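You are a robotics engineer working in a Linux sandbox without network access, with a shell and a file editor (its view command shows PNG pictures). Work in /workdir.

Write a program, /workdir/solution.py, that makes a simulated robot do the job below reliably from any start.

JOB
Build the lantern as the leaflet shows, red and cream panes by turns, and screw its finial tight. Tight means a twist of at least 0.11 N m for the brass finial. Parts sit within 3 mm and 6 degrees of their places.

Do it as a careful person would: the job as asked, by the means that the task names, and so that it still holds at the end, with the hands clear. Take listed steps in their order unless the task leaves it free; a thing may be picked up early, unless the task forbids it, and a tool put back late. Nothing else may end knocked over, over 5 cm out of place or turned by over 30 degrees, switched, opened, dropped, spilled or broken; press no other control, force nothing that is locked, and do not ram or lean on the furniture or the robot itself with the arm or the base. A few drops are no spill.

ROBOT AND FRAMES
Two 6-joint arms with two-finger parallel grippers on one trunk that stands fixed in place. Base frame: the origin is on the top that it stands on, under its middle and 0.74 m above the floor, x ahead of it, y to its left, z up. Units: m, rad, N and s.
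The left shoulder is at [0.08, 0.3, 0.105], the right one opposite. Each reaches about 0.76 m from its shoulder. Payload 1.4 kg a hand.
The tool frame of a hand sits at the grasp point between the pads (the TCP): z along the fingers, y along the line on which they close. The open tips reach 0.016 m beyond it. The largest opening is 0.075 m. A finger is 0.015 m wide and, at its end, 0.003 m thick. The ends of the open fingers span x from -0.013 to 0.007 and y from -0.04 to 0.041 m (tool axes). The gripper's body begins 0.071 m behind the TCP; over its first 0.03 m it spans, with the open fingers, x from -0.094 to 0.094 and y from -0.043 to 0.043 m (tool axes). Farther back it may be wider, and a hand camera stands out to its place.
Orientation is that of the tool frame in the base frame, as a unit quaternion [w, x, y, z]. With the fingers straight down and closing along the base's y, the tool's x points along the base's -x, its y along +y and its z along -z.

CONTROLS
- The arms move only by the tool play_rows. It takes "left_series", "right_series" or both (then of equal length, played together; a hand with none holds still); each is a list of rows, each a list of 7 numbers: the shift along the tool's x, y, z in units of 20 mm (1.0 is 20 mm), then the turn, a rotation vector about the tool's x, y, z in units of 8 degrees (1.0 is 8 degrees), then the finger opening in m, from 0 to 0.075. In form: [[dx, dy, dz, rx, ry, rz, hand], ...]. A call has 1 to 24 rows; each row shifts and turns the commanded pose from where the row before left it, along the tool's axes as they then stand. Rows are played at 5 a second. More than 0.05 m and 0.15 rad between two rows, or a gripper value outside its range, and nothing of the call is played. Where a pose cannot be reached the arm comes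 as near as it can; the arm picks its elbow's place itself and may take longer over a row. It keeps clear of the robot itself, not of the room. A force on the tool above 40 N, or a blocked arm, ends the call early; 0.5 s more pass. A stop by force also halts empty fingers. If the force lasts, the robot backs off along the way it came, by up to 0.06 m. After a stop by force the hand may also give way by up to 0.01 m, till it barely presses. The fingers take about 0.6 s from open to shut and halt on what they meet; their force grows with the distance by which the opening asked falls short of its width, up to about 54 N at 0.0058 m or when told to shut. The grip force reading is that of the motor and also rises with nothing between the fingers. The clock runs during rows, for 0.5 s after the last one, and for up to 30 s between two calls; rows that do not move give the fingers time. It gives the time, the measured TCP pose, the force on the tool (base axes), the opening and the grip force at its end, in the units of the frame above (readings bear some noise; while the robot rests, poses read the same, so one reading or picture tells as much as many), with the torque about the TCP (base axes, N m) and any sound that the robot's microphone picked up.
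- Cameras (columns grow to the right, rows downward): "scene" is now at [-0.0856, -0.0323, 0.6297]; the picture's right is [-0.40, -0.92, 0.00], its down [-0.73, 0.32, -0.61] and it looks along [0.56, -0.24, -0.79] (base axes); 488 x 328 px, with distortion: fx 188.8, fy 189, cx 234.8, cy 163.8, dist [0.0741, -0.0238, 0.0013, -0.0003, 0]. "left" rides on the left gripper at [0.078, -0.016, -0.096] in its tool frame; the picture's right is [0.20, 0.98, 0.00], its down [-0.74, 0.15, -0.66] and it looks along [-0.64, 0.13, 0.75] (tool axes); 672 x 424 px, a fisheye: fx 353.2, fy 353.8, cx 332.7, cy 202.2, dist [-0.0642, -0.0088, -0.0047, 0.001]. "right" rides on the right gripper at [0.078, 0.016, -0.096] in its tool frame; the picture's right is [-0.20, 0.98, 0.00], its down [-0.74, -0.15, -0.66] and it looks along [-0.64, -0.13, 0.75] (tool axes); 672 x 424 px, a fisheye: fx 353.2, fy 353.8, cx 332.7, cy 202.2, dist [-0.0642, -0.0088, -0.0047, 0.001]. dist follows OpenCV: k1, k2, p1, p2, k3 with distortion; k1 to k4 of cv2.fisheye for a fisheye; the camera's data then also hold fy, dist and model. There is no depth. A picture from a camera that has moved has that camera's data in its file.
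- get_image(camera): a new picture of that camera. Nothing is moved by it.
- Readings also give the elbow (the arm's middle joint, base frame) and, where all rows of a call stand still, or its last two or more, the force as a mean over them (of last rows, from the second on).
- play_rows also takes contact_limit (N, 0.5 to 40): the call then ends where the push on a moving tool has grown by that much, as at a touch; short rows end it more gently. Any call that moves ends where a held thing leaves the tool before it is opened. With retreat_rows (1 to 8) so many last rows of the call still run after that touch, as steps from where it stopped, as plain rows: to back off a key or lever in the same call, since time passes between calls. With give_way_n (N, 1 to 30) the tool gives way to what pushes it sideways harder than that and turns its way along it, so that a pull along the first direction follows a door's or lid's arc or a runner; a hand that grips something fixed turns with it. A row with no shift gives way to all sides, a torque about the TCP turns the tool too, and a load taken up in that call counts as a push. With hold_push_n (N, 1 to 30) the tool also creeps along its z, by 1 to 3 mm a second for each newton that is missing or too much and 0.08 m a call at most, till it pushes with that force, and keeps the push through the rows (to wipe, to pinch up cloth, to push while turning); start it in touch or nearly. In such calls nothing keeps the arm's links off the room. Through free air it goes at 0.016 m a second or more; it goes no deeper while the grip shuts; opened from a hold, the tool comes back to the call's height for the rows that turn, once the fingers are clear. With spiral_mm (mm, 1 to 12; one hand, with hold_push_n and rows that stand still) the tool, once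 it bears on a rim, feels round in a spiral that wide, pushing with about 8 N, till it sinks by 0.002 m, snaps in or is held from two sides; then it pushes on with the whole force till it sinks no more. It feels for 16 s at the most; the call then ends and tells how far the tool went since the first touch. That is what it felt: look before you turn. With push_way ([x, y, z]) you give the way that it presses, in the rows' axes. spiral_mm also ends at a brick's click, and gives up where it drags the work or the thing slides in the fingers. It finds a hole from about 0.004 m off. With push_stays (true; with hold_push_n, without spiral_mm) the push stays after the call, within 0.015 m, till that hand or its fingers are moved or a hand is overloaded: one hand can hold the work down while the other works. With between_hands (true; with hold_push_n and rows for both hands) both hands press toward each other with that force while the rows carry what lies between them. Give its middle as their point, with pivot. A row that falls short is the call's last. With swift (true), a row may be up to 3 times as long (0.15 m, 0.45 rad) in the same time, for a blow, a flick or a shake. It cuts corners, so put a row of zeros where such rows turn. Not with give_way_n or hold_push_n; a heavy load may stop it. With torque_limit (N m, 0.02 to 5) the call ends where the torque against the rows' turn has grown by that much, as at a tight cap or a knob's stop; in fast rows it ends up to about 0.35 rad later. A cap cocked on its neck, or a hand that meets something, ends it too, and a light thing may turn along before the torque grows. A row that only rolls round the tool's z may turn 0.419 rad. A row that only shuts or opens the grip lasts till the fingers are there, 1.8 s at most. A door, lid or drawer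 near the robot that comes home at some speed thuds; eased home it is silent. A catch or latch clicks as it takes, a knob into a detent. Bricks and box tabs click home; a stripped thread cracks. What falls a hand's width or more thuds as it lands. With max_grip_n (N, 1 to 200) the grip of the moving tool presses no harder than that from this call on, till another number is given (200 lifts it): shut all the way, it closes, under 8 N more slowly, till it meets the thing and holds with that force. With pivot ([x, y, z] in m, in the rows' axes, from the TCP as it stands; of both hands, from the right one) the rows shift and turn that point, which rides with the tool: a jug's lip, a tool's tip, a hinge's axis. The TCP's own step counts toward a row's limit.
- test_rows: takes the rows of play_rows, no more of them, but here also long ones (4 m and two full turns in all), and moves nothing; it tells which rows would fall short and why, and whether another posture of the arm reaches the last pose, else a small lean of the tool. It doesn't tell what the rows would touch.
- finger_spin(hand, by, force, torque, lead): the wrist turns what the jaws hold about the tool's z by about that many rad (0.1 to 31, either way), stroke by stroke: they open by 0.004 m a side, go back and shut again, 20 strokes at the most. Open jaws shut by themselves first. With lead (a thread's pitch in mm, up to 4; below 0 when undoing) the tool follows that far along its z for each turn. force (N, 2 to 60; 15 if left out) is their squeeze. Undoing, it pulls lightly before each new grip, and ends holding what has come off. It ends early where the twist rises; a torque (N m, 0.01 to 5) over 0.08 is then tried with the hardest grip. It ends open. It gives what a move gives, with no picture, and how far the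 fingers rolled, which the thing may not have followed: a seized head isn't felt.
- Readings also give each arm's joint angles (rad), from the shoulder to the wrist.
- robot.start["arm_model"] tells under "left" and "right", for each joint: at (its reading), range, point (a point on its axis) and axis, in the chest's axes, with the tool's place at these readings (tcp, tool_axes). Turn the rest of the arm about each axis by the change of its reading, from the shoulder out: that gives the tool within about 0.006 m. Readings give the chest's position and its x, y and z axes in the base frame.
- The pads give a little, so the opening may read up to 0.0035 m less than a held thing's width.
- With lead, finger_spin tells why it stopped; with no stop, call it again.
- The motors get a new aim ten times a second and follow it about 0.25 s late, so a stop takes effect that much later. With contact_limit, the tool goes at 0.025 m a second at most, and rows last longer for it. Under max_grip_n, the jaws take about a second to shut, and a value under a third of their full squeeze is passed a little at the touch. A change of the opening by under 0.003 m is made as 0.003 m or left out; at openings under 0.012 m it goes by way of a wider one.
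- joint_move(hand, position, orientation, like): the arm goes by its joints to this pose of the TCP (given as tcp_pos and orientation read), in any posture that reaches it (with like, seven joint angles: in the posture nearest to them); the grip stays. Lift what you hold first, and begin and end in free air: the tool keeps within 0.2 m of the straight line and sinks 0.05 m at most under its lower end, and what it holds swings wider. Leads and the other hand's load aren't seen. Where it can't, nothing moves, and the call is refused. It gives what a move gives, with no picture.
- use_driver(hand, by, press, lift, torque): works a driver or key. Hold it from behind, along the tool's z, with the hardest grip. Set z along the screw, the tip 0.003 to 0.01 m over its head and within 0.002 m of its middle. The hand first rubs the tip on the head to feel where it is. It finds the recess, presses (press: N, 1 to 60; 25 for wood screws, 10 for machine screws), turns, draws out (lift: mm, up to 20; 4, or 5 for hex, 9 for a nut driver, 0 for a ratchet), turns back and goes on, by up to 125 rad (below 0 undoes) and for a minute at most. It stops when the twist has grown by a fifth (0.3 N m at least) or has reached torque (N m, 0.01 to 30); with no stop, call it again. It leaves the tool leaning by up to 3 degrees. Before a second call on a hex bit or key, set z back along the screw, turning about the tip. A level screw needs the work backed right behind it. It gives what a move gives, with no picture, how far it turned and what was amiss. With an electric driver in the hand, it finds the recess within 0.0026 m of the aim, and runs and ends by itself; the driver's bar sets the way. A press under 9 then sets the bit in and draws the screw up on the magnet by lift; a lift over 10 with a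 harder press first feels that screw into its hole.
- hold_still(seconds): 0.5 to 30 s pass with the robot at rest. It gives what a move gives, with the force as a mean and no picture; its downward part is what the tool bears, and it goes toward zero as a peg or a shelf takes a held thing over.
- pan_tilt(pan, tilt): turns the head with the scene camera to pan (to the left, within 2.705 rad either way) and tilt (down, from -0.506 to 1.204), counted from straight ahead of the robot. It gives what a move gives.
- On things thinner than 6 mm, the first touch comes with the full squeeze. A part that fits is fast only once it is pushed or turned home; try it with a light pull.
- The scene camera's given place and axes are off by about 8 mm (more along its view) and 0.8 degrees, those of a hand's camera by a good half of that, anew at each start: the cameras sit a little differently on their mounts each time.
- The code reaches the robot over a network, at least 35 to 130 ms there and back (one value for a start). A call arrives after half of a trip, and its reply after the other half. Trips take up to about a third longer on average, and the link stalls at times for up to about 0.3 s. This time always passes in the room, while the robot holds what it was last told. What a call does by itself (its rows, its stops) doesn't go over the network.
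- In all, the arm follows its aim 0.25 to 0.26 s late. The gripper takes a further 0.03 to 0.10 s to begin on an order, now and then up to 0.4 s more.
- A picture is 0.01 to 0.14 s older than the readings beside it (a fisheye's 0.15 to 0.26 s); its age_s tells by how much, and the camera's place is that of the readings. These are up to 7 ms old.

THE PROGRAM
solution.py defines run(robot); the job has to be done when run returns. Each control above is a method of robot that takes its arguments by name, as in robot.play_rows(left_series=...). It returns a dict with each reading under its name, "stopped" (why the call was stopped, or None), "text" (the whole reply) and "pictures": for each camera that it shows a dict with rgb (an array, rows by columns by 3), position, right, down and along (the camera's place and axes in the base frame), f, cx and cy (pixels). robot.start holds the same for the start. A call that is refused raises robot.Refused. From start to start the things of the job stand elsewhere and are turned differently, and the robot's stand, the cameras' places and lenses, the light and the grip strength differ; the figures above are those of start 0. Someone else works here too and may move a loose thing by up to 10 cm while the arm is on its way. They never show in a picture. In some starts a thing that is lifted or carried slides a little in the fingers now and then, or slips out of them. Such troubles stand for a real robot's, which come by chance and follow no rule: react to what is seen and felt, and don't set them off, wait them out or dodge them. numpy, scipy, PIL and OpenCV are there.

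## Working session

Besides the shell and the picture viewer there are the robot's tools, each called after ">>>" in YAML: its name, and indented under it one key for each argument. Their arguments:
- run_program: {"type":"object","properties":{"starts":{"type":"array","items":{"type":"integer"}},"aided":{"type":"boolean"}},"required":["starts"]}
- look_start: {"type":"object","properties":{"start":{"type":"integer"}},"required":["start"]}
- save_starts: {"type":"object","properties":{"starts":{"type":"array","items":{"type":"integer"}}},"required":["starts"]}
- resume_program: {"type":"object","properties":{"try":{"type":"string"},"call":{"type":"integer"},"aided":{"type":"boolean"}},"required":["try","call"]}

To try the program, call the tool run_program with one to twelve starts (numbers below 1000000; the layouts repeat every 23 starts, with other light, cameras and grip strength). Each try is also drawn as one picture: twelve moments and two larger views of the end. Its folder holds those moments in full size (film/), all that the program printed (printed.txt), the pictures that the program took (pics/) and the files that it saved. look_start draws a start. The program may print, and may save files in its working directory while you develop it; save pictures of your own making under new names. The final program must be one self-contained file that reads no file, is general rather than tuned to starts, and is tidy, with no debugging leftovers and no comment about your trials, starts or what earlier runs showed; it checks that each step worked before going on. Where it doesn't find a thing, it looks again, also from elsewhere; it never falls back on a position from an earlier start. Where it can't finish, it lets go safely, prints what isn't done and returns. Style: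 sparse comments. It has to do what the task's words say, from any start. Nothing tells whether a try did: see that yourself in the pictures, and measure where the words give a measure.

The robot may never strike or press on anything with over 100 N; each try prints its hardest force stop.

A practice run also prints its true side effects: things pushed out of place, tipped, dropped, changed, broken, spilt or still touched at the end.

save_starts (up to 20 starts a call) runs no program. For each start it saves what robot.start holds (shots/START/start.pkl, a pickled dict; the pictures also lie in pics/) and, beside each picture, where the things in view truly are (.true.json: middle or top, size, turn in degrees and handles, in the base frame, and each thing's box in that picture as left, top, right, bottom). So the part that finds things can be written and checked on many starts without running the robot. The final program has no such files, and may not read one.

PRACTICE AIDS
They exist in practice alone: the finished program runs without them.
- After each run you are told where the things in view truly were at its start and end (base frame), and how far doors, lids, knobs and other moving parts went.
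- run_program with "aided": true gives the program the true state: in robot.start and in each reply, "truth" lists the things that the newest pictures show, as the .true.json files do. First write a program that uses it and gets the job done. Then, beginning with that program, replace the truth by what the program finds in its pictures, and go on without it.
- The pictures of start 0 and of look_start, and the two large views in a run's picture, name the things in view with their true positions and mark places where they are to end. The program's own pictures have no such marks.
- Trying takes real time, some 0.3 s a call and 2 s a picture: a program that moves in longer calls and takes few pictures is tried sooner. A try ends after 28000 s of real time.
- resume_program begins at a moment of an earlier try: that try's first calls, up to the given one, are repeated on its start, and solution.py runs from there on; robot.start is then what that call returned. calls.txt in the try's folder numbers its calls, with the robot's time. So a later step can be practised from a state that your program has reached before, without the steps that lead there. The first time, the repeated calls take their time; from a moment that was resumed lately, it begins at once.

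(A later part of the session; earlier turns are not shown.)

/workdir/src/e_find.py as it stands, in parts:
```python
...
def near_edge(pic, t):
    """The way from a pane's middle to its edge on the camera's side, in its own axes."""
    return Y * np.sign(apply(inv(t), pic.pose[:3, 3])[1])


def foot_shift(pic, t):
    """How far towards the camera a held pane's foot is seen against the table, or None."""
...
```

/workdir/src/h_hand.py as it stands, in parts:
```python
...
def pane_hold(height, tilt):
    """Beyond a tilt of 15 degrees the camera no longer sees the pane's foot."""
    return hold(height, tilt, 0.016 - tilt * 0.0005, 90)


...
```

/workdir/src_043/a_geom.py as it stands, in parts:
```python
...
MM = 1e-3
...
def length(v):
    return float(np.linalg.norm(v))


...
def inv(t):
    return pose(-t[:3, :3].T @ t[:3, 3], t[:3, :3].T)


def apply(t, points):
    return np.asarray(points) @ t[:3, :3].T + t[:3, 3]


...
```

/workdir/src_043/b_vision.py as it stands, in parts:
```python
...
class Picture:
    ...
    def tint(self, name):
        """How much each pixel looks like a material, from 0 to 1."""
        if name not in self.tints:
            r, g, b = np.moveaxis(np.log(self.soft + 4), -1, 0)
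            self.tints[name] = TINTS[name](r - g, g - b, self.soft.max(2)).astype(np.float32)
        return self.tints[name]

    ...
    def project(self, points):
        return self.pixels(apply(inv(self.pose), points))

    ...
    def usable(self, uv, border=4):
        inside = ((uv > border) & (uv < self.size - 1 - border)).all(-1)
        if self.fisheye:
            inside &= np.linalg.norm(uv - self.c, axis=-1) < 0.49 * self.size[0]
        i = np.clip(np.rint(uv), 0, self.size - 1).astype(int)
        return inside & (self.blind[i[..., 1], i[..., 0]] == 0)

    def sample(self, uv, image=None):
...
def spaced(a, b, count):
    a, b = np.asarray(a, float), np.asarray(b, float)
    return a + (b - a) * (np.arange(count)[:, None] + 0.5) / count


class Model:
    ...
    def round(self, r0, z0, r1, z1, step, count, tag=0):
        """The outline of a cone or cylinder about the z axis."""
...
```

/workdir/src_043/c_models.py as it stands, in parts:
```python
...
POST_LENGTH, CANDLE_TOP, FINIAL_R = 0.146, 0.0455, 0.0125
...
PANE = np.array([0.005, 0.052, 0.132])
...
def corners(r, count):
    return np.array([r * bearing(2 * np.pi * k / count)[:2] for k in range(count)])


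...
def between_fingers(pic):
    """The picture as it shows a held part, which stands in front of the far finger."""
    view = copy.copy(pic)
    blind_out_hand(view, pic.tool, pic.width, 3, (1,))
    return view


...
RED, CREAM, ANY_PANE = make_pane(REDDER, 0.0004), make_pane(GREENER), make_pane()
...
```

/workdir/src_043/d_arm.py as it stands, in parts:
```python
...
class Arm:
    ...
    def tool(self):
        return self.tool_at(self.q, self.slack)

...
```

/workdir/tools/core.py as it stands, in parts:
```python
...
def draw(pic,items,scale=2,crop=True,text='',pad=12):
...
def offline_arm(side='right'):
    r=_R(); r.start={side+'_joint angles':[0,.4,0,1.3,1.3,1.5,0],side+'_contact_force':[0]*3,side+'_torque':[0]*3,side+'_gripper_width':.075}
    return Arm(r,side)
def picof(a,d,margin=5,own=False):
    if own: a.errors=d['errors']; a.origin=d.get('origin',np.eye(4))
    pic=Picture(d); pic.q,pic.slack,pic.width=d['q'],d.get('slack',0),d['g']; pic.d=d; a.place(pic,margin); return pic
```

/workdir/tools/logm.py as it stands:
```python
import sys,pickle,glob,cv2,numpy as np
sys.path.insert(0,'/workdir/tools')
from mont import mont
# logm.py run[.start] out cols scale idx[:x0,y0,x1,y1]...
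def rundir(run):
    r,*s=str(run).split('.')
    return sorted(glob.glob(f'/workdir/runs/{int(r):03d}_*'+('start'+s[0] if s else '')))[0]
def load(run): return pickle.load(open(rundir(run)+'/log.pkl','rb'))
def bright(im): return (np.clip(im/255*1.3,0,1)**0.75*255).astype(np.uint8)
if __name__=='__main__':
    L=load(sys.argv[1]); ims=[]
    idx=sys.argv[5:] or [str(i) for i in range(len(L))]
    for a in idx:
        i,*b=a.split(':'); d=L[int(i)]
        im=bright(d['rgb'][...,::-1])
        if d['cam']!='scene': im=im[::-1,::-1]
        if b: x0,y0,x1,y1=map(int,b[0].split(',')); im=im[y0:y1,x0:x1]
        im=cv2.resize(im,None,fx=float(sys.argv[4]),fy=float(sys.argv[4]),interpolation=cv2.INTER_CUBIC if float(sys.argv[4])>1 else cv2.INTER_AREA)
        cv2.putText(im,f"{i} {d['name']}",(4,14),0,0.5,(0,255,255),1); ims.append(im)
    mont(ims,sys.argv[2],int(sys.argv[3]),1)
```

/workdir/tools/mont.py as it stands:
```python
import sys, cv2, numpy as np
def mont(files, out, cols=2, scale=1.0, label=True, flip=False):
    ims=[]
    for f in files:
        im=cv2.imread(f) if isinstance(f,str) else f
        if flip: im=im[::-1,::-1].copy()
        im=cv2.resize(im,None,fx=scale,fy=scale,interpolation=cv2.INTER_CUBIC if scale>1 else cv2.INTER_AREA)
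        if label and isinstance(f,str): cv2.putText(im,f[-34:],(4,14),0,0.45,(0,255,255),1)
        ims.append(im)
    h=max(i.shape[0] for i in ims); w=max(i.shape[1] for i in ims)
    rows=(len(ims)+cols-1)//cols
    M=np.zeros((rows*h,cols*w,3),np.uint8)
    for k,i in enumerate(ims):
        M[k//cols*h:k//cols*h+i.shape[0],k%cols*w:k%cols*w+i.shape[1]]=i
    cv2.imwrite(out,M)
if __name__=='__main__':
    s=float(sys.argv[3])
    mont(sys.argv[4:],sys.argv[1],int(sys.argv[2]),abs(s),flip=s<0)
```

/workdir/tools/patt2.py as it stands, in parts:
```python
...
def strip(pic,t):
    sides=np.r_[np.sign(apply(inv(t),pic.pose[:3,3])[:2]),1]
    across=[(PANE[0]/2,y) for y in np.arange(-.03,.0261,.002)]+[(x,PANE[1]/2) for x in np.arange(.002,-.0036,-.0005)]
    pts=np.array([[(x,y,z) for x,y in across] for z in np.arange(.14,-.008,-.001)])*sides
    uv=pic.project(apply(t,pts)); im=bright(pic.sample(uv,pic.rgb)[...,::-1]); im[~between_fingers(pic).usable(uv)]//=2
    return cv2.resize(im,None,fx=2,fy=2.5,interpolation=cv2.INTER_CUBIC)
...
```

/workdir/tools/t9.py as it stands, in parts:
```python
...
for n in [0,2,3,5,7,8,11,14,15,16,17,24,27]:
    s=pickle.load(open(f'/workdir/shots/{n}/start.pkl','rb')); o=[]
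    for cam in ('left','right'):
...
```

View /workdir/view/a.png

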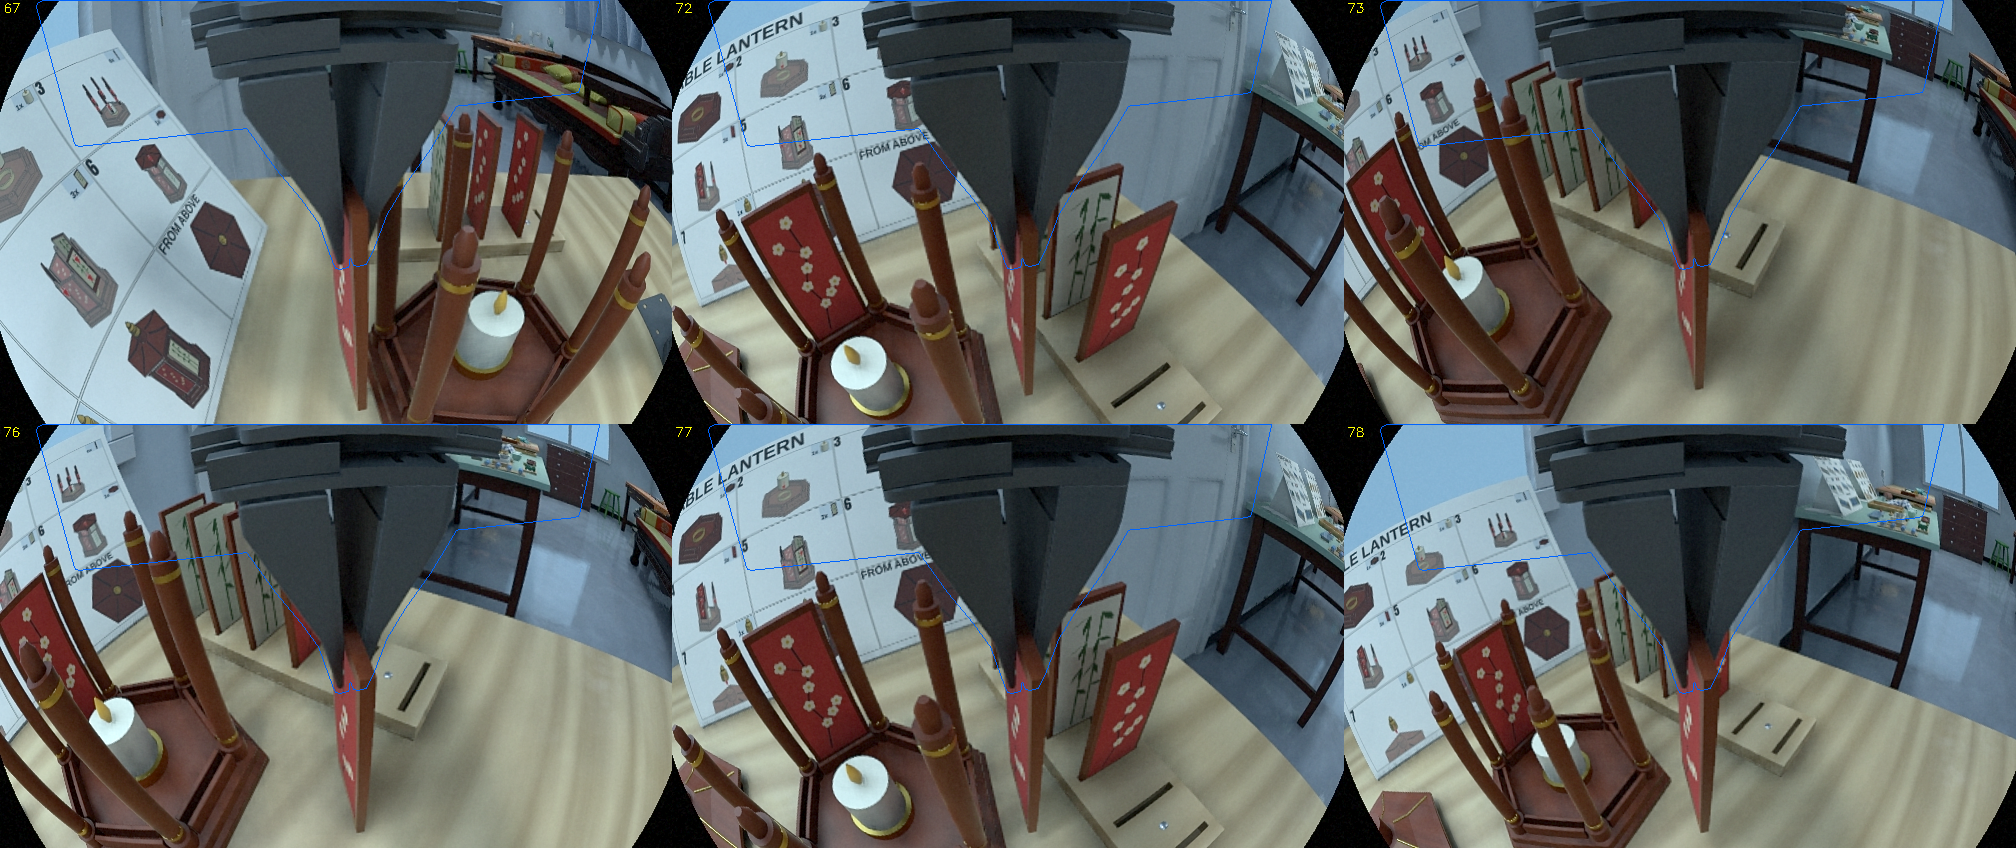

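```bash
cd /workdir; cd tools; cat > t1.py <<'E'
from st import *
L=load('044.38'); a=offline_arm()
ims=[]
for i,g in((67,pane_hold(.114,15)),(71,pane_hold(.122,10)),(72,pane_hold(.122,10)),(77,pane_hold(.122,10))):
    d=L[i]; p=picof(a,d,4,own=True); v=between_fingers(p); t=p.tool@inv(g)
    print(i,foot_shift(v,t),(apply(t,Z*.066)*1e3).round(1),[(t['centre'],t['yaw'],t['tilt']) for t in d['truth'] if ('pane' in t['name']) and length(np.array(t['centre'])[:2]-p.tool[:2,3])<.04])
    steps, near = np.arange(-0.016, 0.016, 0.001), near_edge(v, t)
    uv = v.project(apply(t, [[near * (PANE[1] / 2 + u) + X * x * MM for x in range(-2, 3)] for u in steps]))
    print(v.sample(uv, v.tint("wood")).max(1).round(1)); s=v.sample(uv)[:,2]; print(np.log((s[:,0]+4)/(s[:,1]+4)).round(2))
    ims.append(draw(v,[(RED,t)],3,True,str(i),30))
mont(ims,'/workdir/view/a.png',4,1)
E
python3 t1.py
```

```text
67 0.0027500000000000163 [ 409.2 -356.4  106.5] [([0.397, -0.349, 0.104], -77.0, 0)]
[1.  1.  1.  1.  0.9 0.9 1.  0.9 0.8 0.8 0.9 0.7 0.9 0.9 0.7 0.6 0.6 0.6 0.1 0.  0.  0.  0.  0.  0.  0.  0.  0.  0.  0.  0.  0. ]
[ 0.46  0.42  0.37  0.31  0.28  0.27  0.29  0.34  0.38  0.41  0.43  0.42  0.43  0.45  0.42  0.42  0.41  0.4   0.23  0.03 -0.02 -0.03 -0.04 -0.03 -0.03 -0.03 -0.03 -0.03 -0.02 -0.02 -0.02
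 -0.02]
71 -0.0027499999999999886 [ 234.1 -538.4   70.1] [([0.222, -0.532, 0.069], -90.0, 0), ([0.267, -0.532, 0.069], -90.0, 0)]
[0.3 0.2 0.1 0.2 0.3 0.4 0.5 0.7 0.8 0.7 0.5 0.7 0.4 0.  0.  0.  0.  0.  0.  0.  0.  0.  0.  0.  0.  0.  0.  0.  0.  0.  0.  0. ]
[ 0.37  0.33  0.32  0.27  0.24  0.2   0.17  0.19  0.22  0.23  0.25  0.27  0.24  0.07  0.02  0.01  0.    0.    0.    0.01  0.01  0.01  0.02  0.05  0.05  0.05  0.05  0.03 -0.   -0.03 -0.05
 -0.05]
72 -0.009999999999999995 [ 290.7 -470.1  105.6] [([0.278, -0.464, 0.104], -17.0, 0)]
[1.  1.  1.  1.  1.  0.9 0.6 0.4 0.4 0.3 0.5 0.4 0.3 0.2 0.2 0.  0.  0.  0.  0.  0.  0.  0.  0.  0.  0.  0.  0.  0.  0.  0.  0. ]
[ 0.62  0.54  0.48  0.46  0.42  0.41  0.41  0.38  0.35  0.34  0.34  0.36  0.36  0.36  0.35  0.31  0.24  0.07 -0.01 -0.03 -0.05 -0.04 -0.04 -0.04 -0.04 -0.04 -0.03 -0.03 -0.03 -0.02 -0.03
 -0.03]
77 0.0007500000000000145 [ 289.7 -467.4  102.7] [([0.267, -0.459, 0.103], -17.0, 0)]
[1.  1.  1.  1.  1.  1.  1.  1.  1.  1.  1.  1.  1.  1.  1.  0.9 0.3 0.1 0.2 0.2 0.3 0.2 0.2 0.  0.  0.  0.  0.  0.  0.  0.  0. ]
[ 0.86  0.83  0.86  0.9   0.89  0.87  0.83  0.8   0.77  0.71  0.67  0.61  0.53  0.47  0.43  0.38  0.32  0.3   0.31  0.32  0.35  0.34  0.34  0.33  0.33  0.27  0.1  -0.   -0.03 -0.04 -0.03
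 -0.03]
```

View /workdir/view/a.png

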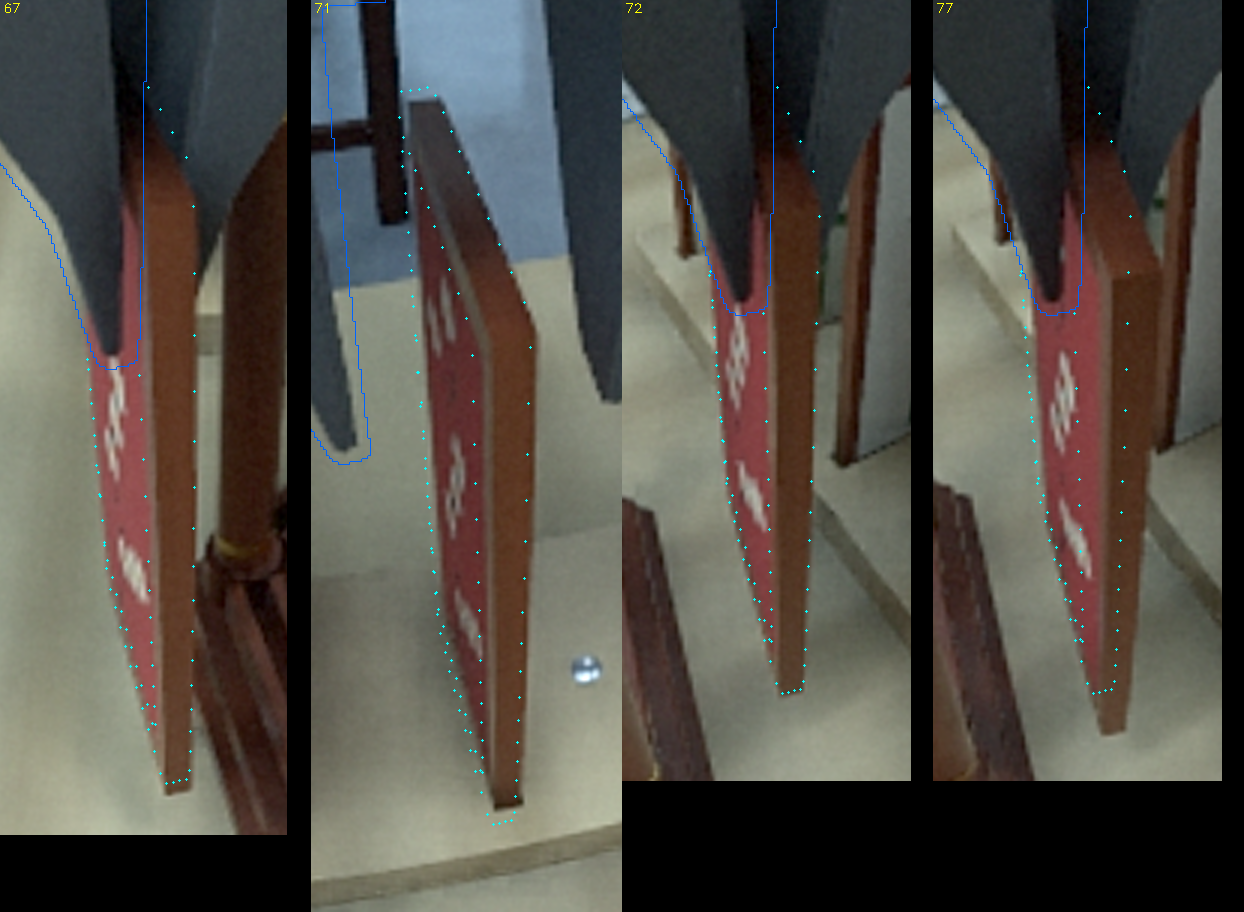

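```bash
cd /workdir; cd tools; cat > wb.py <<'E'
from st import *
import os
a=offline_arm()
def ch(v): l=np.log(v+4); return np.array([l[...,0]-l[...,1],l[...,1]-l[...,2],v.max(-1)]).T
for run in sorted(glob.glob('/workdir/runs/0[34]*_start*')):
    if not os.path.exists(run+'/log.pkl'): continue
    L=pickle.load(open(run+'/log.pkl','rb'))
    S=[d for d in L[:18] if d['name']=='survey' and d['cam']=='right']
    if len(S)<18: continue
    e=[d for d in L if d['name'].startswith('take')]
    if not e: continue
    a.errors=e[0]['errors']; pics=[picof(a,d,10) for d in S]
    g=np.stack(np.meshgrid(np.arange(.1,.45,.005),np.arange(-.5,.1,.005),[0]),-1).reshape(-1,3)
    T=[];G=[];per=[];W=[];C=[];B=[]
    for p in pics:
        uv=p.project(g); ok=p.usable(uv); v=ch(p.sample(uv[ok])); T.append(v); per.append(np.median(v,0) if len(v)>50 else [np.nan]*3)
        G.append(ch(p.soft[380:410,280:380].reshape(-1,3)))
    for d in L[18:70]:
        if d['cam']!='right': continue
        for f in d['fits'][-1:]:
            p=picof(a,d,4,own=True)
            if f['model']=='POST' and f['match']>.6: 
                uv=p.project(apply(f['pose'],spaced(.03*Z,.11*Z,20))); W.append(ch(p.sample(uv[p.usable(uv)])))
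            if f['model']=='CANDLE' and f['match']>.5:
                uv=p.project(apply(f['pose'],np.c_[corners(.013,12),np.full(12,CANDLE_TOP)])); C.append(ch(p.sample(uv[p.usable(uv)])))
    m=lambda x:np.median(np.vstack(x),0).round(2) if x else None
    print(run[-12:].strip('/s'),'table',m(T),'sd',np.nanstd(per,0).round(2),'grip',m(G),'post',m(W),'candle',m(C))
E
python3 wb.py
```

```text
034_start11 table [  0.26   0.32 116.69] sd [ 0.03  0.02 14.96] grip [ 0.12  0.06 24.21] post [ 0.88  0.7  45.67] candle [ 0.11  0.15 69.96]
034_start2 table [  0.15   0.22 111.03] sd [ 0.01  0.01 21.72] grip [-0.02 -0.05 21.16] post [ 0.75  0.59 46.75] candle [-0.02  0.05 93.36]
034_start3 table [  0.2    0.28 107.94] sd [ 0.05  0.01 17.37] grip [-0.01 -0.02 25.78] post [ 0.76  0.64 48.24] candle [ 0.01  0.07 96.66]
034_start5 table [  0.15   0.25 107.81] sd [ 0.01  0.01 17.07] grip [-0.03 -0.02 24.04] post [ 0.74  0.63 47.27] candle [ 0.01  0.12 91.27]
034_start7 table [  0.19   0.28 108.99] sd [ 0.04  0.01 19.45] grip [ 0.01  0.01 28.28] post [ 0.79  0.67 48.37] candle [  0.02   0.1  122.14]
034_start8 table [  0.15   0.25 114.47] sd [ 0.03  0.01 23.66] grip [-0.03 -0.02 23.02] post None candle [-0.01  0.08 75.55]
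036_start8 table [  0.15   0.25 113.66] sd [ 0.02  0.01 23.57] grip [-0.03 -0.02 23.44] post [ 0.72  0.62 47.66] candle [-0.01  0.08 71.11]
040_start14 table [  0.21   0.29 107.96] sd [ 0.01  0.01 13.63] grip [ 0.05  0.04 22.66] post [ 0.84  0.69 46.69] candle [ 0.06  0.14 77.  ]
040_start15 table [  0.25   0.35 115.63] sd [ 0.03  0.02 15.81] grip [ 0.11  0.11 24.69] post [ 0.92  0.76 44.53] candle [  0.06   0.15 107.77]
040_start17 table [  0.22   0.31 122.22] sd [ 0.01  0.01 17.33] grip [ 0.06  0.04 25.14] post [ 0.84  0.72 53.32] candle [  0.05   0.14 113.48]
040_start2 table [  0.15   0.22 110.96] sd [ 0.01  0.01 21.71] grip [-0.02 -0.05 21.15] post [ 0.77  0.59 46.25] candle [-0.02  0.05 88.04]
040_start24 table [  0.23   0.31 102.58] sd [ 0.02  0.01 13.98] grip [ 0.05  0.04 20.44] post [ 0.86  0.71 45.85] candle [ 0.05  0.14 99.43]
040_start27 table [  0.2    0.3  116.31] sd [ 0.01  0.02 26.18] grip [ 0.02  0.03 24.53] post [ 0.82  0.71 47.49] candle [ 0.05  0.14 77.33]
040_start3 table [  0.2    0.28 107.87] sd [ 0.05  0.01 17.32] grip [-0.01 -0.02 25.91] post [ 0.78  0.66 47.77] candle [ 0.01  0.08 93.74]
041_start17 table [  0.23   0.31 117.79] sd [ 0.02  0.01 19.69] grip [ 0.06  0.05 25.86] post [ 0.85  0.73 51.52] candle [  0.06   0.14 117.26]
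041_start2 table [  0.15   0.22 111.18] sd [ 0.01  0.01 21.68] grip [-0.02 -0.05 21.08] post [ 0.76  0.58 47.16] candle [-0.02  0.06 90.12]
043_start17 table [  0.23   0.32 116.66] sd [ 0.02  0.01 17.66] grip [ 0.06  0.05 25.18] post None candle [  0.06   0.14 146.64]
043_start2 table [  0.15   0.22 110.88] sd [ 0.01  0.01 21.85] grip [-0.02 -0.05 20.99] post [ 0.76  0.58 47.03] candle [-0.01  0.06 93.63]
044_start34 table [  0.21   0.3  128.21] sd [ 0.04  0.02 13.32] grip [ 0.06  0.04 24.61] post [ 0.78  0.65 57.09] candle [ 0.05  0.13 77.55]
044_start38 table [-0.01  0.17 94.47] sd [ 0.05  0.02 13.68] grip [-0.22 -0.11 24.09] post [ 0.57  0.49 39.42] candle [-0.2  -0.02 99.13]
```

>>> save_starts:
  starts: [46,48,49,51,53,54,57,60,61,62,63,47,50,69,71,72,74,76,77,80]

```text
shots/46: start.pkl, pics/000_scene.true.json, pics/000_right.true.json, pics/000_left.true.json
shots/48: start.pkl, pics/000_scene.true.json, pics/000_right.true.json, pics/000_left.true.json
shots/49: start.pkl, pics/000_scene.true.json, pics/000_right.true.json, pics/000_left.true.json
shots/51: start.pkl, pics/000_scene.true.json, pics/000_right.true.json, pics/000_left.true.json
shots/53: start.pkl, pics/000_scene.true.json, pics/000_right.true.json, pics/000_left.true.json
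shots/54: start.pkl, pics/000_scene.true.json, pics/000_right.true.json, pics/000_left.true.json
start 57: the simulator could not run this start; take another
start 60: the simulator could not run this start; take another
shots/61: start.pkl, pics/000_scene.true.json, pics/000_right.true.json, pics/000_left.true.json
start 62: the simulator could not run this start; take another
start 63: the simulator could not run this start; take another
start 47: the simulator could not run this start; take another
shots/50: start.pkl, pics/000_scene.true.json, pics/000_right.true.json, pics/000_left.true.json
start 69: the simulator could not run this start; take another
shots/71: start.pkl, pics/000_scene.true.json, pics/000_right.true.json, pics/000_left.true.json
shots/72: start.pkl, pics/000_scene.true.json, pics/000_right.true.json, pics/000_left.true.json
shots/74: start.pkl, pics/000_scene.true.json, pics/000_right.true.json, pics/000_left.true.json
shots/76: start.pkl, pics/000_scene.true.json, pics/000_right.true.json, pics/000_left.true.json
shots/77: start.pkl, pics/000_scene.true.json, pics/000_right.true.json, pics/000_left.true.json
start 80: the simulator could not run this start; take another
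```

>>> save_starts:
  starts: [83,84,85,86,70,73,92,94,95,97,99,100,103,106,107,108,109,93,96,115]

```text
start 83: the simulator could not run this start; take another
shots/84: start.pkl, pics/000_scene.true.json, pics/000_right.true.json, pics/000_left.true.json
start 85: the simulator could not run this start; take another
start 86: the simulator could not run this start; take another
start 70: the simulator could not run this start; take another
shots/73: start.pkl, pics/000_scene.true.json, pics/000_right.true.json, pics/000_left.true.json
start 92: the simulator could not run this start; take another
shots/94: start.pkl, pics/000_scene.true.json, pics/000_right.true.json, pics/000_left.true.json
shots/95: start.pkl, pics/000_scene.true.json, pics/000_right.true.json, pics/000_left.true.json
shots/97: start.pkl, pics/000_scene.true.json, pics/000_right.true.json, pics/000_left.true.json
shots/99: start.pkl, pics/000_scene.true.json, pics/000_right.true.json, pics/000_left.true.json
start 100: the simulator could not run this start; take another
start 103: the simulator could not run this start; take another
shots/106: start.pkl, pics/000_scene.true.json, pics/000_right.true.json, pics/000_left.true.json
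shots/107: start.pkl, pics/000_scene.true.json, pics/000_right.true.json, pics/000_left.true.json
shots/108: start.pkl, pics/000_scene.true.json, pics/000_right.true.json, pics/000_left.true.json
start 109: the simulator could not run this start; take another
shots/93: start.pkl, pics/000_scene.true.json, pics/000_right.true.json, pics/000_left.true.json
shots/96: start.pkl, pics/000_scene.true.json, pics/000_right.true.json, pics/000_left.true.json
shots/115: start.pkl, pics/000_scene.true.json, pics/000_right.true.json, pics/000_left.true.json
```

```bash
cd /workdir/tools; cat > wb2.py <<'E'
from core import *
ims=[]
for d in sorted(glob.glob('/workdir/shots/*'),key=lambda s:int(s.split('/')[-1])):
    s=pickle.load(open(d+'/start.pkl','rb')); out=[]
    for c in('right','left'):
        p=Picture(s['pictures'][c]); g=np.median(p.soft[380:410,280:380].reshape(-1,3),0); l=np.log(g+4)
        T=p.soft[20:120,200:470].reshape(-1,3); tb=np.median(T,0); lt=np.log(tb+4)
        noise=np.std((p.rgb-cv2.GaussianBlur(p.rgb,(0,0),2))[385:405,300:360])
        out.append('%s grip %5.2f %5.2f %3.0f tab %5.2f %5.2f %3.0f n%.1f'%(c[0],l[0]-l[1],l[1]-l[2],g.max(),lt[0]-lt[1],lt[1]-lt[2],tb.max(),noise))
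    n=int(d.split('/')[-1]); print('%3d L%2d'%(n,n%23),*out,sep=' | ')
    if n>40: ims.append(cv2.putText(np.ascontiguousarray(np.asarray(s['pictures']['right']['rgb'],np.uint8)[::-1,::-1,::-1]),str(n),(5,40),0,1.2,(0,255,255),2))
mont(ims,'/workdir/view/a.png',6,.45)
E
python3 wb2.py
```

```text
  0 L 0 | r grip -0.02 -0.02  20 tab -0.02 -0.04  46 n3.3 | l grip  0.05  0.08  26 tab  0.16  0.26 109 n3.5
  2 L 2 | r grip  0.04 -0.03  18 tab  0.27  0.18  85 n3.6 | l grip  0.02  0.02  23 tab  0.19  0.27 109 n3.3
  3 L 3 | r grip -0.02 -0.03  26 tab -0.01 -0.06  54 n3.4 | l grip  0.01  0.01  75 tab  0.27  0.31  97 n12.0
  5 L 5 | r grip -0.07 -0.07  23 tab -0.06 -0.06  57 n5.0 | l grip  0.11  0.14  22 tab  0.27  0.29 105 n5.4
  7 L 7 | r grip -0.03 -0.05  23 tab -0.03 -0.07  56 n5.6 | l grip  0.05  0.09  24 tab  0.24  0.27  96 n2.7
  8 L 8 | r grip -0.08 -0.07  20 tab -0.07 -0.08  50 n4.8 | l grip -0.07  0.02  25 tab  0.08  0.19 104 n9.9
 11 L11 | r grip  0.11  0.05  22 tab  0.24  0.22  88 n5.2 | l grip  0.04  0.11  22 tab  0.11  0.17 102 n10.2
 14 L14 | r grip  0.02  0.02  15 tab  0.00 -0.03  44 n5.5 | l grip  0.05  0.07  22 tab  0.23  0.30  89 n8.2
 15 L15 | r grip  0.17  0.17  23 tab  0.23  0.34 121 n2.3 | l grip  0.07  0.11  14 tab  0.38  0.27  51 n6.5
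 16 L16 | r grip -0.03 -0.04  19 tab -0.03 -0.06  65 n6.4 | l grip -0.00  0.01  74 tab  0.20  0.32 106 n7.7
 17 L17 | r grip  0.02 -0.01  22 tab  0.01 -0.02  53 n2.6 | l grip  0.05  0.09  24 tab  0.15  0.41 113 n3.7
 24 L 1 | r grip  0.00 -0.01  19 tab  0.01 -0.03  50 n2.7 | l grip  0.03  0.07  22 tab  0.25  0.25  87 n1.7
 27 L 4 | r grip  0.00 -0.00  24 tab  0.00 -0.03  54 n2.3 | l grip  0.09  0.10  25 tab  0.20  0.24 112 n2.9
 46 L 0 | r grip -0.03 -0.03  16 tab -0.03 -0.06  44 n3.2 | l grip  0.00  0.06  20 tab  0.14  0.26  83 n10.8
 48 L 2 | r grip  0.05  0.04  35 tab  0.34  0.20  91 n4.7 | l grip  0.05  0.07  27 tab  0.18  0.24 110 n11.6
 49 L 3 | r grip  0.08  0.03  21 tab  0.06 -0.03  51 n2.3 | l grip  0.09  0.06  24 tab  0.29  0.32 100 n8.7
 50 L 4 | r grip -0.05 -0.04  25 tab -0.06 -0.08  54 n6.5 | l grip  0.07  0.10  27 tab  0.19  0.28 100 n2.8
 51 L 5 | r grip  0.00 -0.01  21 tab  0.00 -0.02  46 n2.8 | l grip  0.09  0.13  17 tab  0.24  0.26  98 n5.8
 53 L 7 | r grip  0.03  0.04  19 tab  0.03  0.01  45 n2.8 | l grip  0.06  0.14  19 tab  0.19  0.27 105 n7.8
 54 L 8 | r grip -0.03 -0.02  23 tab -0.02 -0.04  50 n7.1 | l grip  0.02  0.07  21 tab  0.23  0.29 102 n2.2
 61 L15 | r grip  0.06  0.07  24 tab  0.15  0.28 132 n3.6 | l grip  0.02  0.03  23 tab  0.36  0.21  77 n9.2
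 71 L 2 | r grip  0.40  0.06  40 tab  0.33  0.22  79 n9.9 | l grip  0.07  0.08  23 tab  0.21  0.27 100 n11.9
 72 L 3 | r grip  0.04  0.02  23 tab  0.03 -0.01  57 n4.6 | l grip  0.04  0.09  24 tab  0.21  0.33 103 n2.7
 73 L 4 | r grip -0.05 -0.07  26 tab -0.06 -0.09  65 n4.6 | l grip  0.06  0.09  21 tab  0.19  0.27  93 n3.5
 74 L 5 | r grip -0.02 -0.03  21 tab -0.01 -0.03  51 n2.7 | l grip  0.12  0.16  16 tab  0.19  0.30  86 n8.3
 76 L 7 | r grip  0.03 -0.02  15 tab  0.02 -0.02  42 n3.2 | l grip  0.02  0.05  64 tab  0.24  0.27  98 n12.2
 77 L 8 | r grip -0.00 -0.00  28 tab -0.00 -0.02  52 n3.0 | l grip  0.09  0.15  18 tab  0.18  0.28  90 n4.4
 84 L15 | r grip  0.13  0.07  23 tab  0.19  0.29 133 n7.0 | l grip -0.07 -0.03  25 tab  0.27  0.20  64 n1.9
 93 L 1 | r grip -0.04 -0.05  17 tab -0.02 -0.06  39 n5.0 | l grip  0.04  0.05  75 tab  0.19  0.24 101 n7.8
 94 L 2 | r grip  0.41  0.02  44 tab  0.29  0.19  83 n10.0 | l grip  0.02  0.05  20 tab  0.19  0.25  93 n2.4
 95 L 3 | r grip -0.03 -0.02  27 tab -0.03 -0.05  59 n3.3 | l grip  0.04  0.05  24 tab  0.24  0.28 108 n2.2
 96 L 4 | r grip -0.10 -0.09  25 tab -0.09 -0.11  56 n2.4 | l grip  0.03  0.06  62 tab  0.21  0.29 104 n11.0
 97 L 5 | r grip -0.03 -0.04  22 tab -0.02 -0.05  49 n2.7 | l grip  0.10  0.12  23 tab  0.30  0.30 108 n13.1
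 99 L 7 | r grip -0.01 -0.02  22 tab -0.01 -0.04  52 n2.9 | l grip  0.13  0.13  19 tab  0.22  0.26  93 n4.2
106 L14 | r grip -0.06 -0.05  22 tab -0.04 -0.06  53 n6.6 | l grip  0.01  0.04  34 tab  0.20  0.27 110 n14.2
107 L15 | r grip  0.05  0.05  23 tab  0.14  0.27 129 n4.3 | l grip  0.14  0.18  26 tab  0.43  0.34  73 n3.8
108 L16 | r grip -0.03 -0.03  22 tab -0.03 -0.05  74 n5.8 | l grip  0.06  0.04  21 tab  0.23  0.32  89 n2.3
115 L 0 | r grip -0.03 -0.01  58 tab  0.01 -0.01  52 n4.8 | l grip  0.09  0.07  31 tab  0.22  0.26 113 n2.4
```

View /workdir/view/a.png

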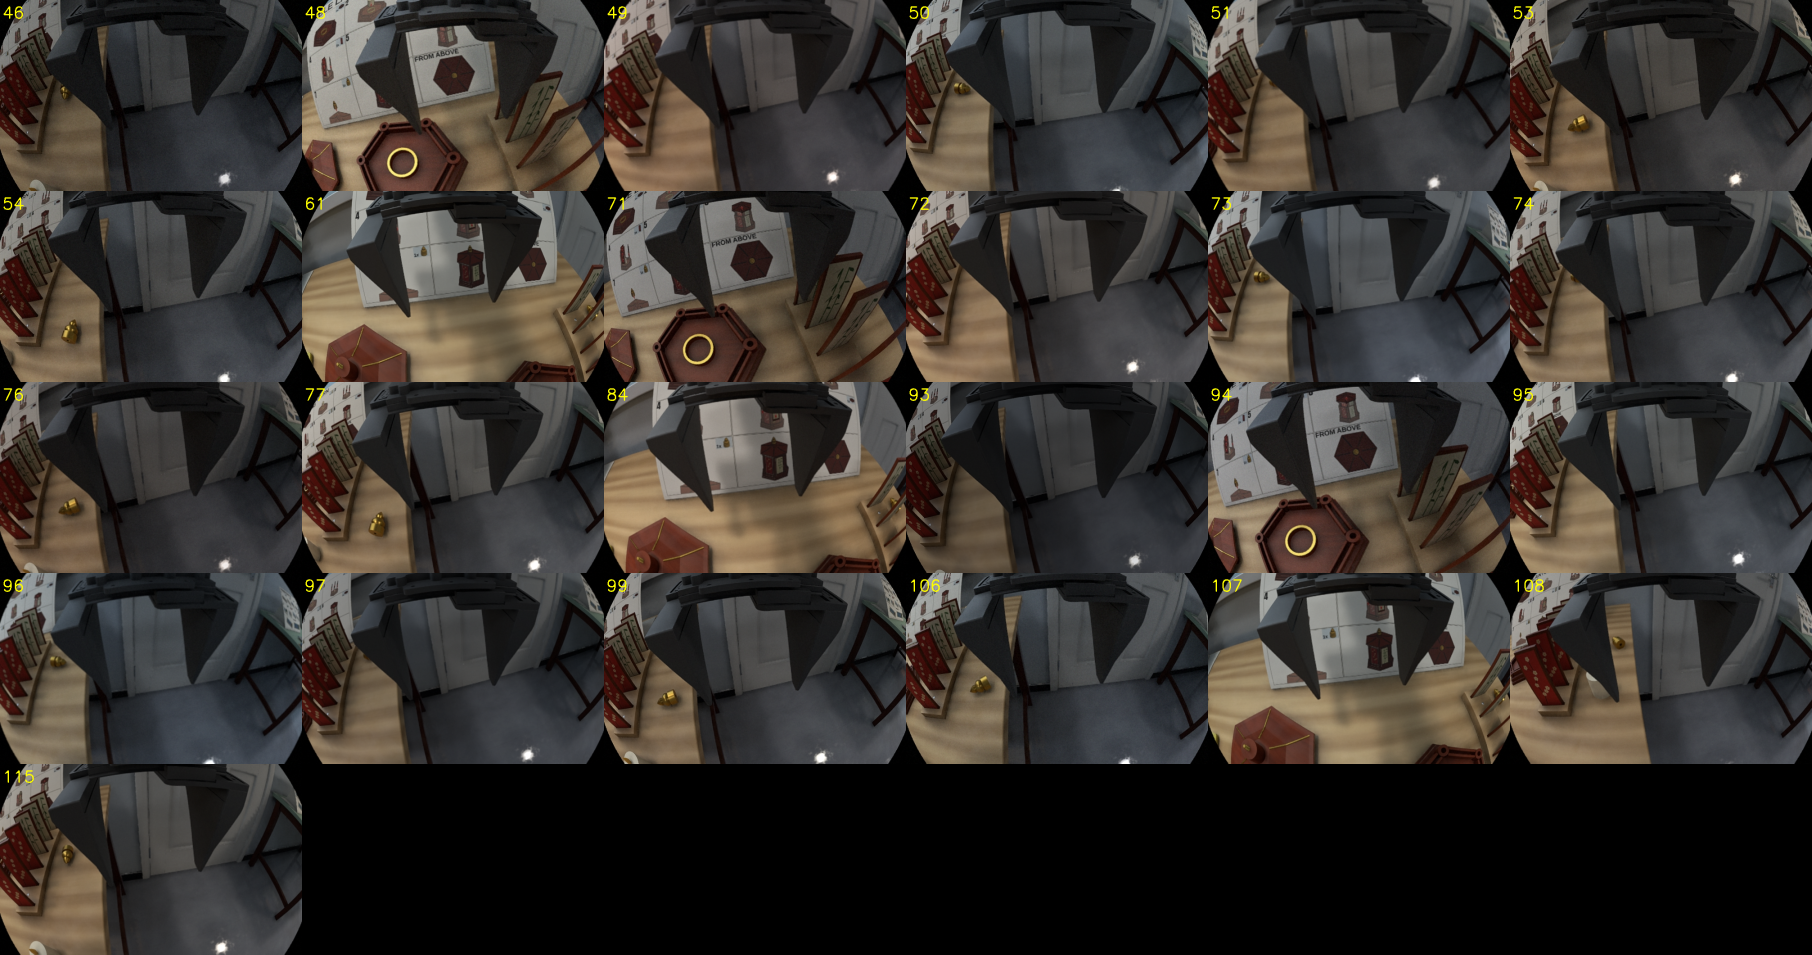

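```bash
cd /workdir/tools; cat > wb3.py <<'E'
from st import *
import os
def hand_colour(pic):
    pixels = pic.soft[pic.blind > 0][::7]
    return np.median(pixels[pixels.max(1) > 8], 0) + 4
for run in ['044.38','044.34','040.15','040.17','041.2','040.3','034.7']:
    L=load(run); 
    for cam in('right','left'):
        a=offline_arm(cam); o=[]
        for i,d in enumerate(L):
            if d['cam']!=cam or 'q' not in d: continue
            p=picof(a,d,18 if i<13 else 4,own=True); g=hand_colour(p); l=np.log(g); o.append([l[0]-l[1],l[1]-l[2],g.max()-4])
        if not o: continue
        o=np.array(o); print(run,cam,len(o),'first',o[0].round(2),'13:',np.median(o[:13],0).round(2),'all',np.median(o,0).round(2),'sd',o.std(0).round(2),'min',o.min(0).round(2),'max',o.max(0).round(2))
        if run=='044.38': print(o[:,0].round(2))
E
python3 wb3.py
```

```text
044.38 right 111 first [-0.21 -0.11 48.03] 13: [-0.11 -0.05 53.26] all [-0.12 -0.08 32.93] sd [0.08 0.03 8.98] min [-0.25 -0.16 24.75] max [ 0.08 -0.   72.75]
[-0.21 -0.2  -0.15 -0.11  0.04 -0.14 -0.23 -0.05 -0.06  0.01 -0.21  0.02  0.01 -0.2  -0.1  -0.07 -0.11 -0.17 -0.2  -0.18 -0.19  0.08  0.07  0.03 -0.08 -0.09 -0.08 -0.14 -0.13 -0.14 -0.13
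 -0.14 -0.07 -0.06 -0.2  -0.15 -0.09 -0.1  -0.03 -0.03 -0.06 -0.16 -0.14 -0.15 -0.11 -0.09 -0.18 -0.11 -0.07 -0.05 -0.02 -0.03 -0.09 -0.12 -0.11 -0.1  -0.16 -0.16 -0.17 -0.14 -0.11 -0.12
 -0.03 -0.02 -0.04 -0.2  -0.19 -0.17 -0.16 -0.18 -0.22 -0.21  0.02 -0.16 -0.16 -0.16 -0.16  0.07 -0.12 -0.09 -0.09 -0.16  0.08 -0.15 -0.07 -0.05 -0.03 -0.22 -0.18 -0.14 -0.13 -0.17 -0.15
 -0.2  -0.25 -0.1  -0.12 -0.02 -0.15 -0.11 -0.14  0.08 -0.12 -0.17  0.02 -0.15 -0.1   0.01 -0.12 -0.2  -0.09]
044.34 right 207 first [ 0.08 -0.01 48.36] 13: [ 0.12  0.1  66.55] all [ 0.11  0.06 43.3 ] sd [0.08 0.04 7.61] min [-0.03 -0.03 30.86] max [ 0.4   0.14 73.69]
040.15 right 137 first [ 0.08  0.11 54.66] 13: [ 0.14  0.14 70.94] all [ 0.15  0.11 43.04] sd [ 0.09  0.04 11.05] min [ 0.03  0.02 31.8 ] max [ 0.45  0.23 91.83]
040.15 left 12 first [ 0.05  0.03 29.55] 13: [-0.03  0.02 48.74] all [-0.03  0.02 48.74] sd [0.03 0.01 9.49] min [-0.04 -0.   28.96] max [ 0.05  0.03 53.51]
040.17 right 104 first [-0.01 -0.   41.16] 13: [ 0.09  0.1  57.17] all [ 0.11  0.08 45.91] sd [0.07 0.04 7.26] min [-0.01 -0.01 32.2 ] max [ 0.37  0.21 66.33]
041.2 right 153 first [-0.07 -0.09 45.01] 13: [ 0.03 -0.03 50.74] all [ 0.06 -0.02 36.11] sd [0.08 0.04 9.55] min [-0.11 -0.12 26.35] max [ 0.23  0.07 74.67]
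041.2 left 6 first [ 0.   -0.01 59.47] 13: [-0.07 -0.06 59.46] all [-0.07 -0.06 59.46] sd [0.03 0.04 8.11] min [-0.08 -0.08 54.59] max [ 0.    0.03 79.77]
040.3 right 121 first [-0.02 -0.03 41.48] 13: [ 0.11  0.06 53.38] all [ 0.1   0.03 44.  ] sd [0.08 0.05 8.29] min [-0.08 -0.08 31.4 ] max [ 0.28  0.15 73.84]
040.3 left 6 first [ 0.1   0.04 41.8 ] 13: [-0.01 -0.05 52.71] all [-0.01 -0.05 52.71] sd [ 0.06  0.04 10.33] min [-0.06 -0.08 41.8 ] max [ 0.1   0.04 66.89]
034.7 right 119 first [-0.04 -0.05 46.98] 13: [ 0.08  0.06 56.95] all [ 0.09  0.05 38.82] sd [ 0.08  0.05 11.07] min [-0.08 -0.07 28.51] max [ 0.28  0.15 79.15]
034.7 left 6 first [ 0.02  0.01 38.94] 13: [-0.04 -0.04 55.4 ] all [-0.04 -0.04 55.4 ] sd [0.02 0.02 9.  ] min [-0.05 -0.05 38.94] max [ 0.02  0.01 64.6 ]
```

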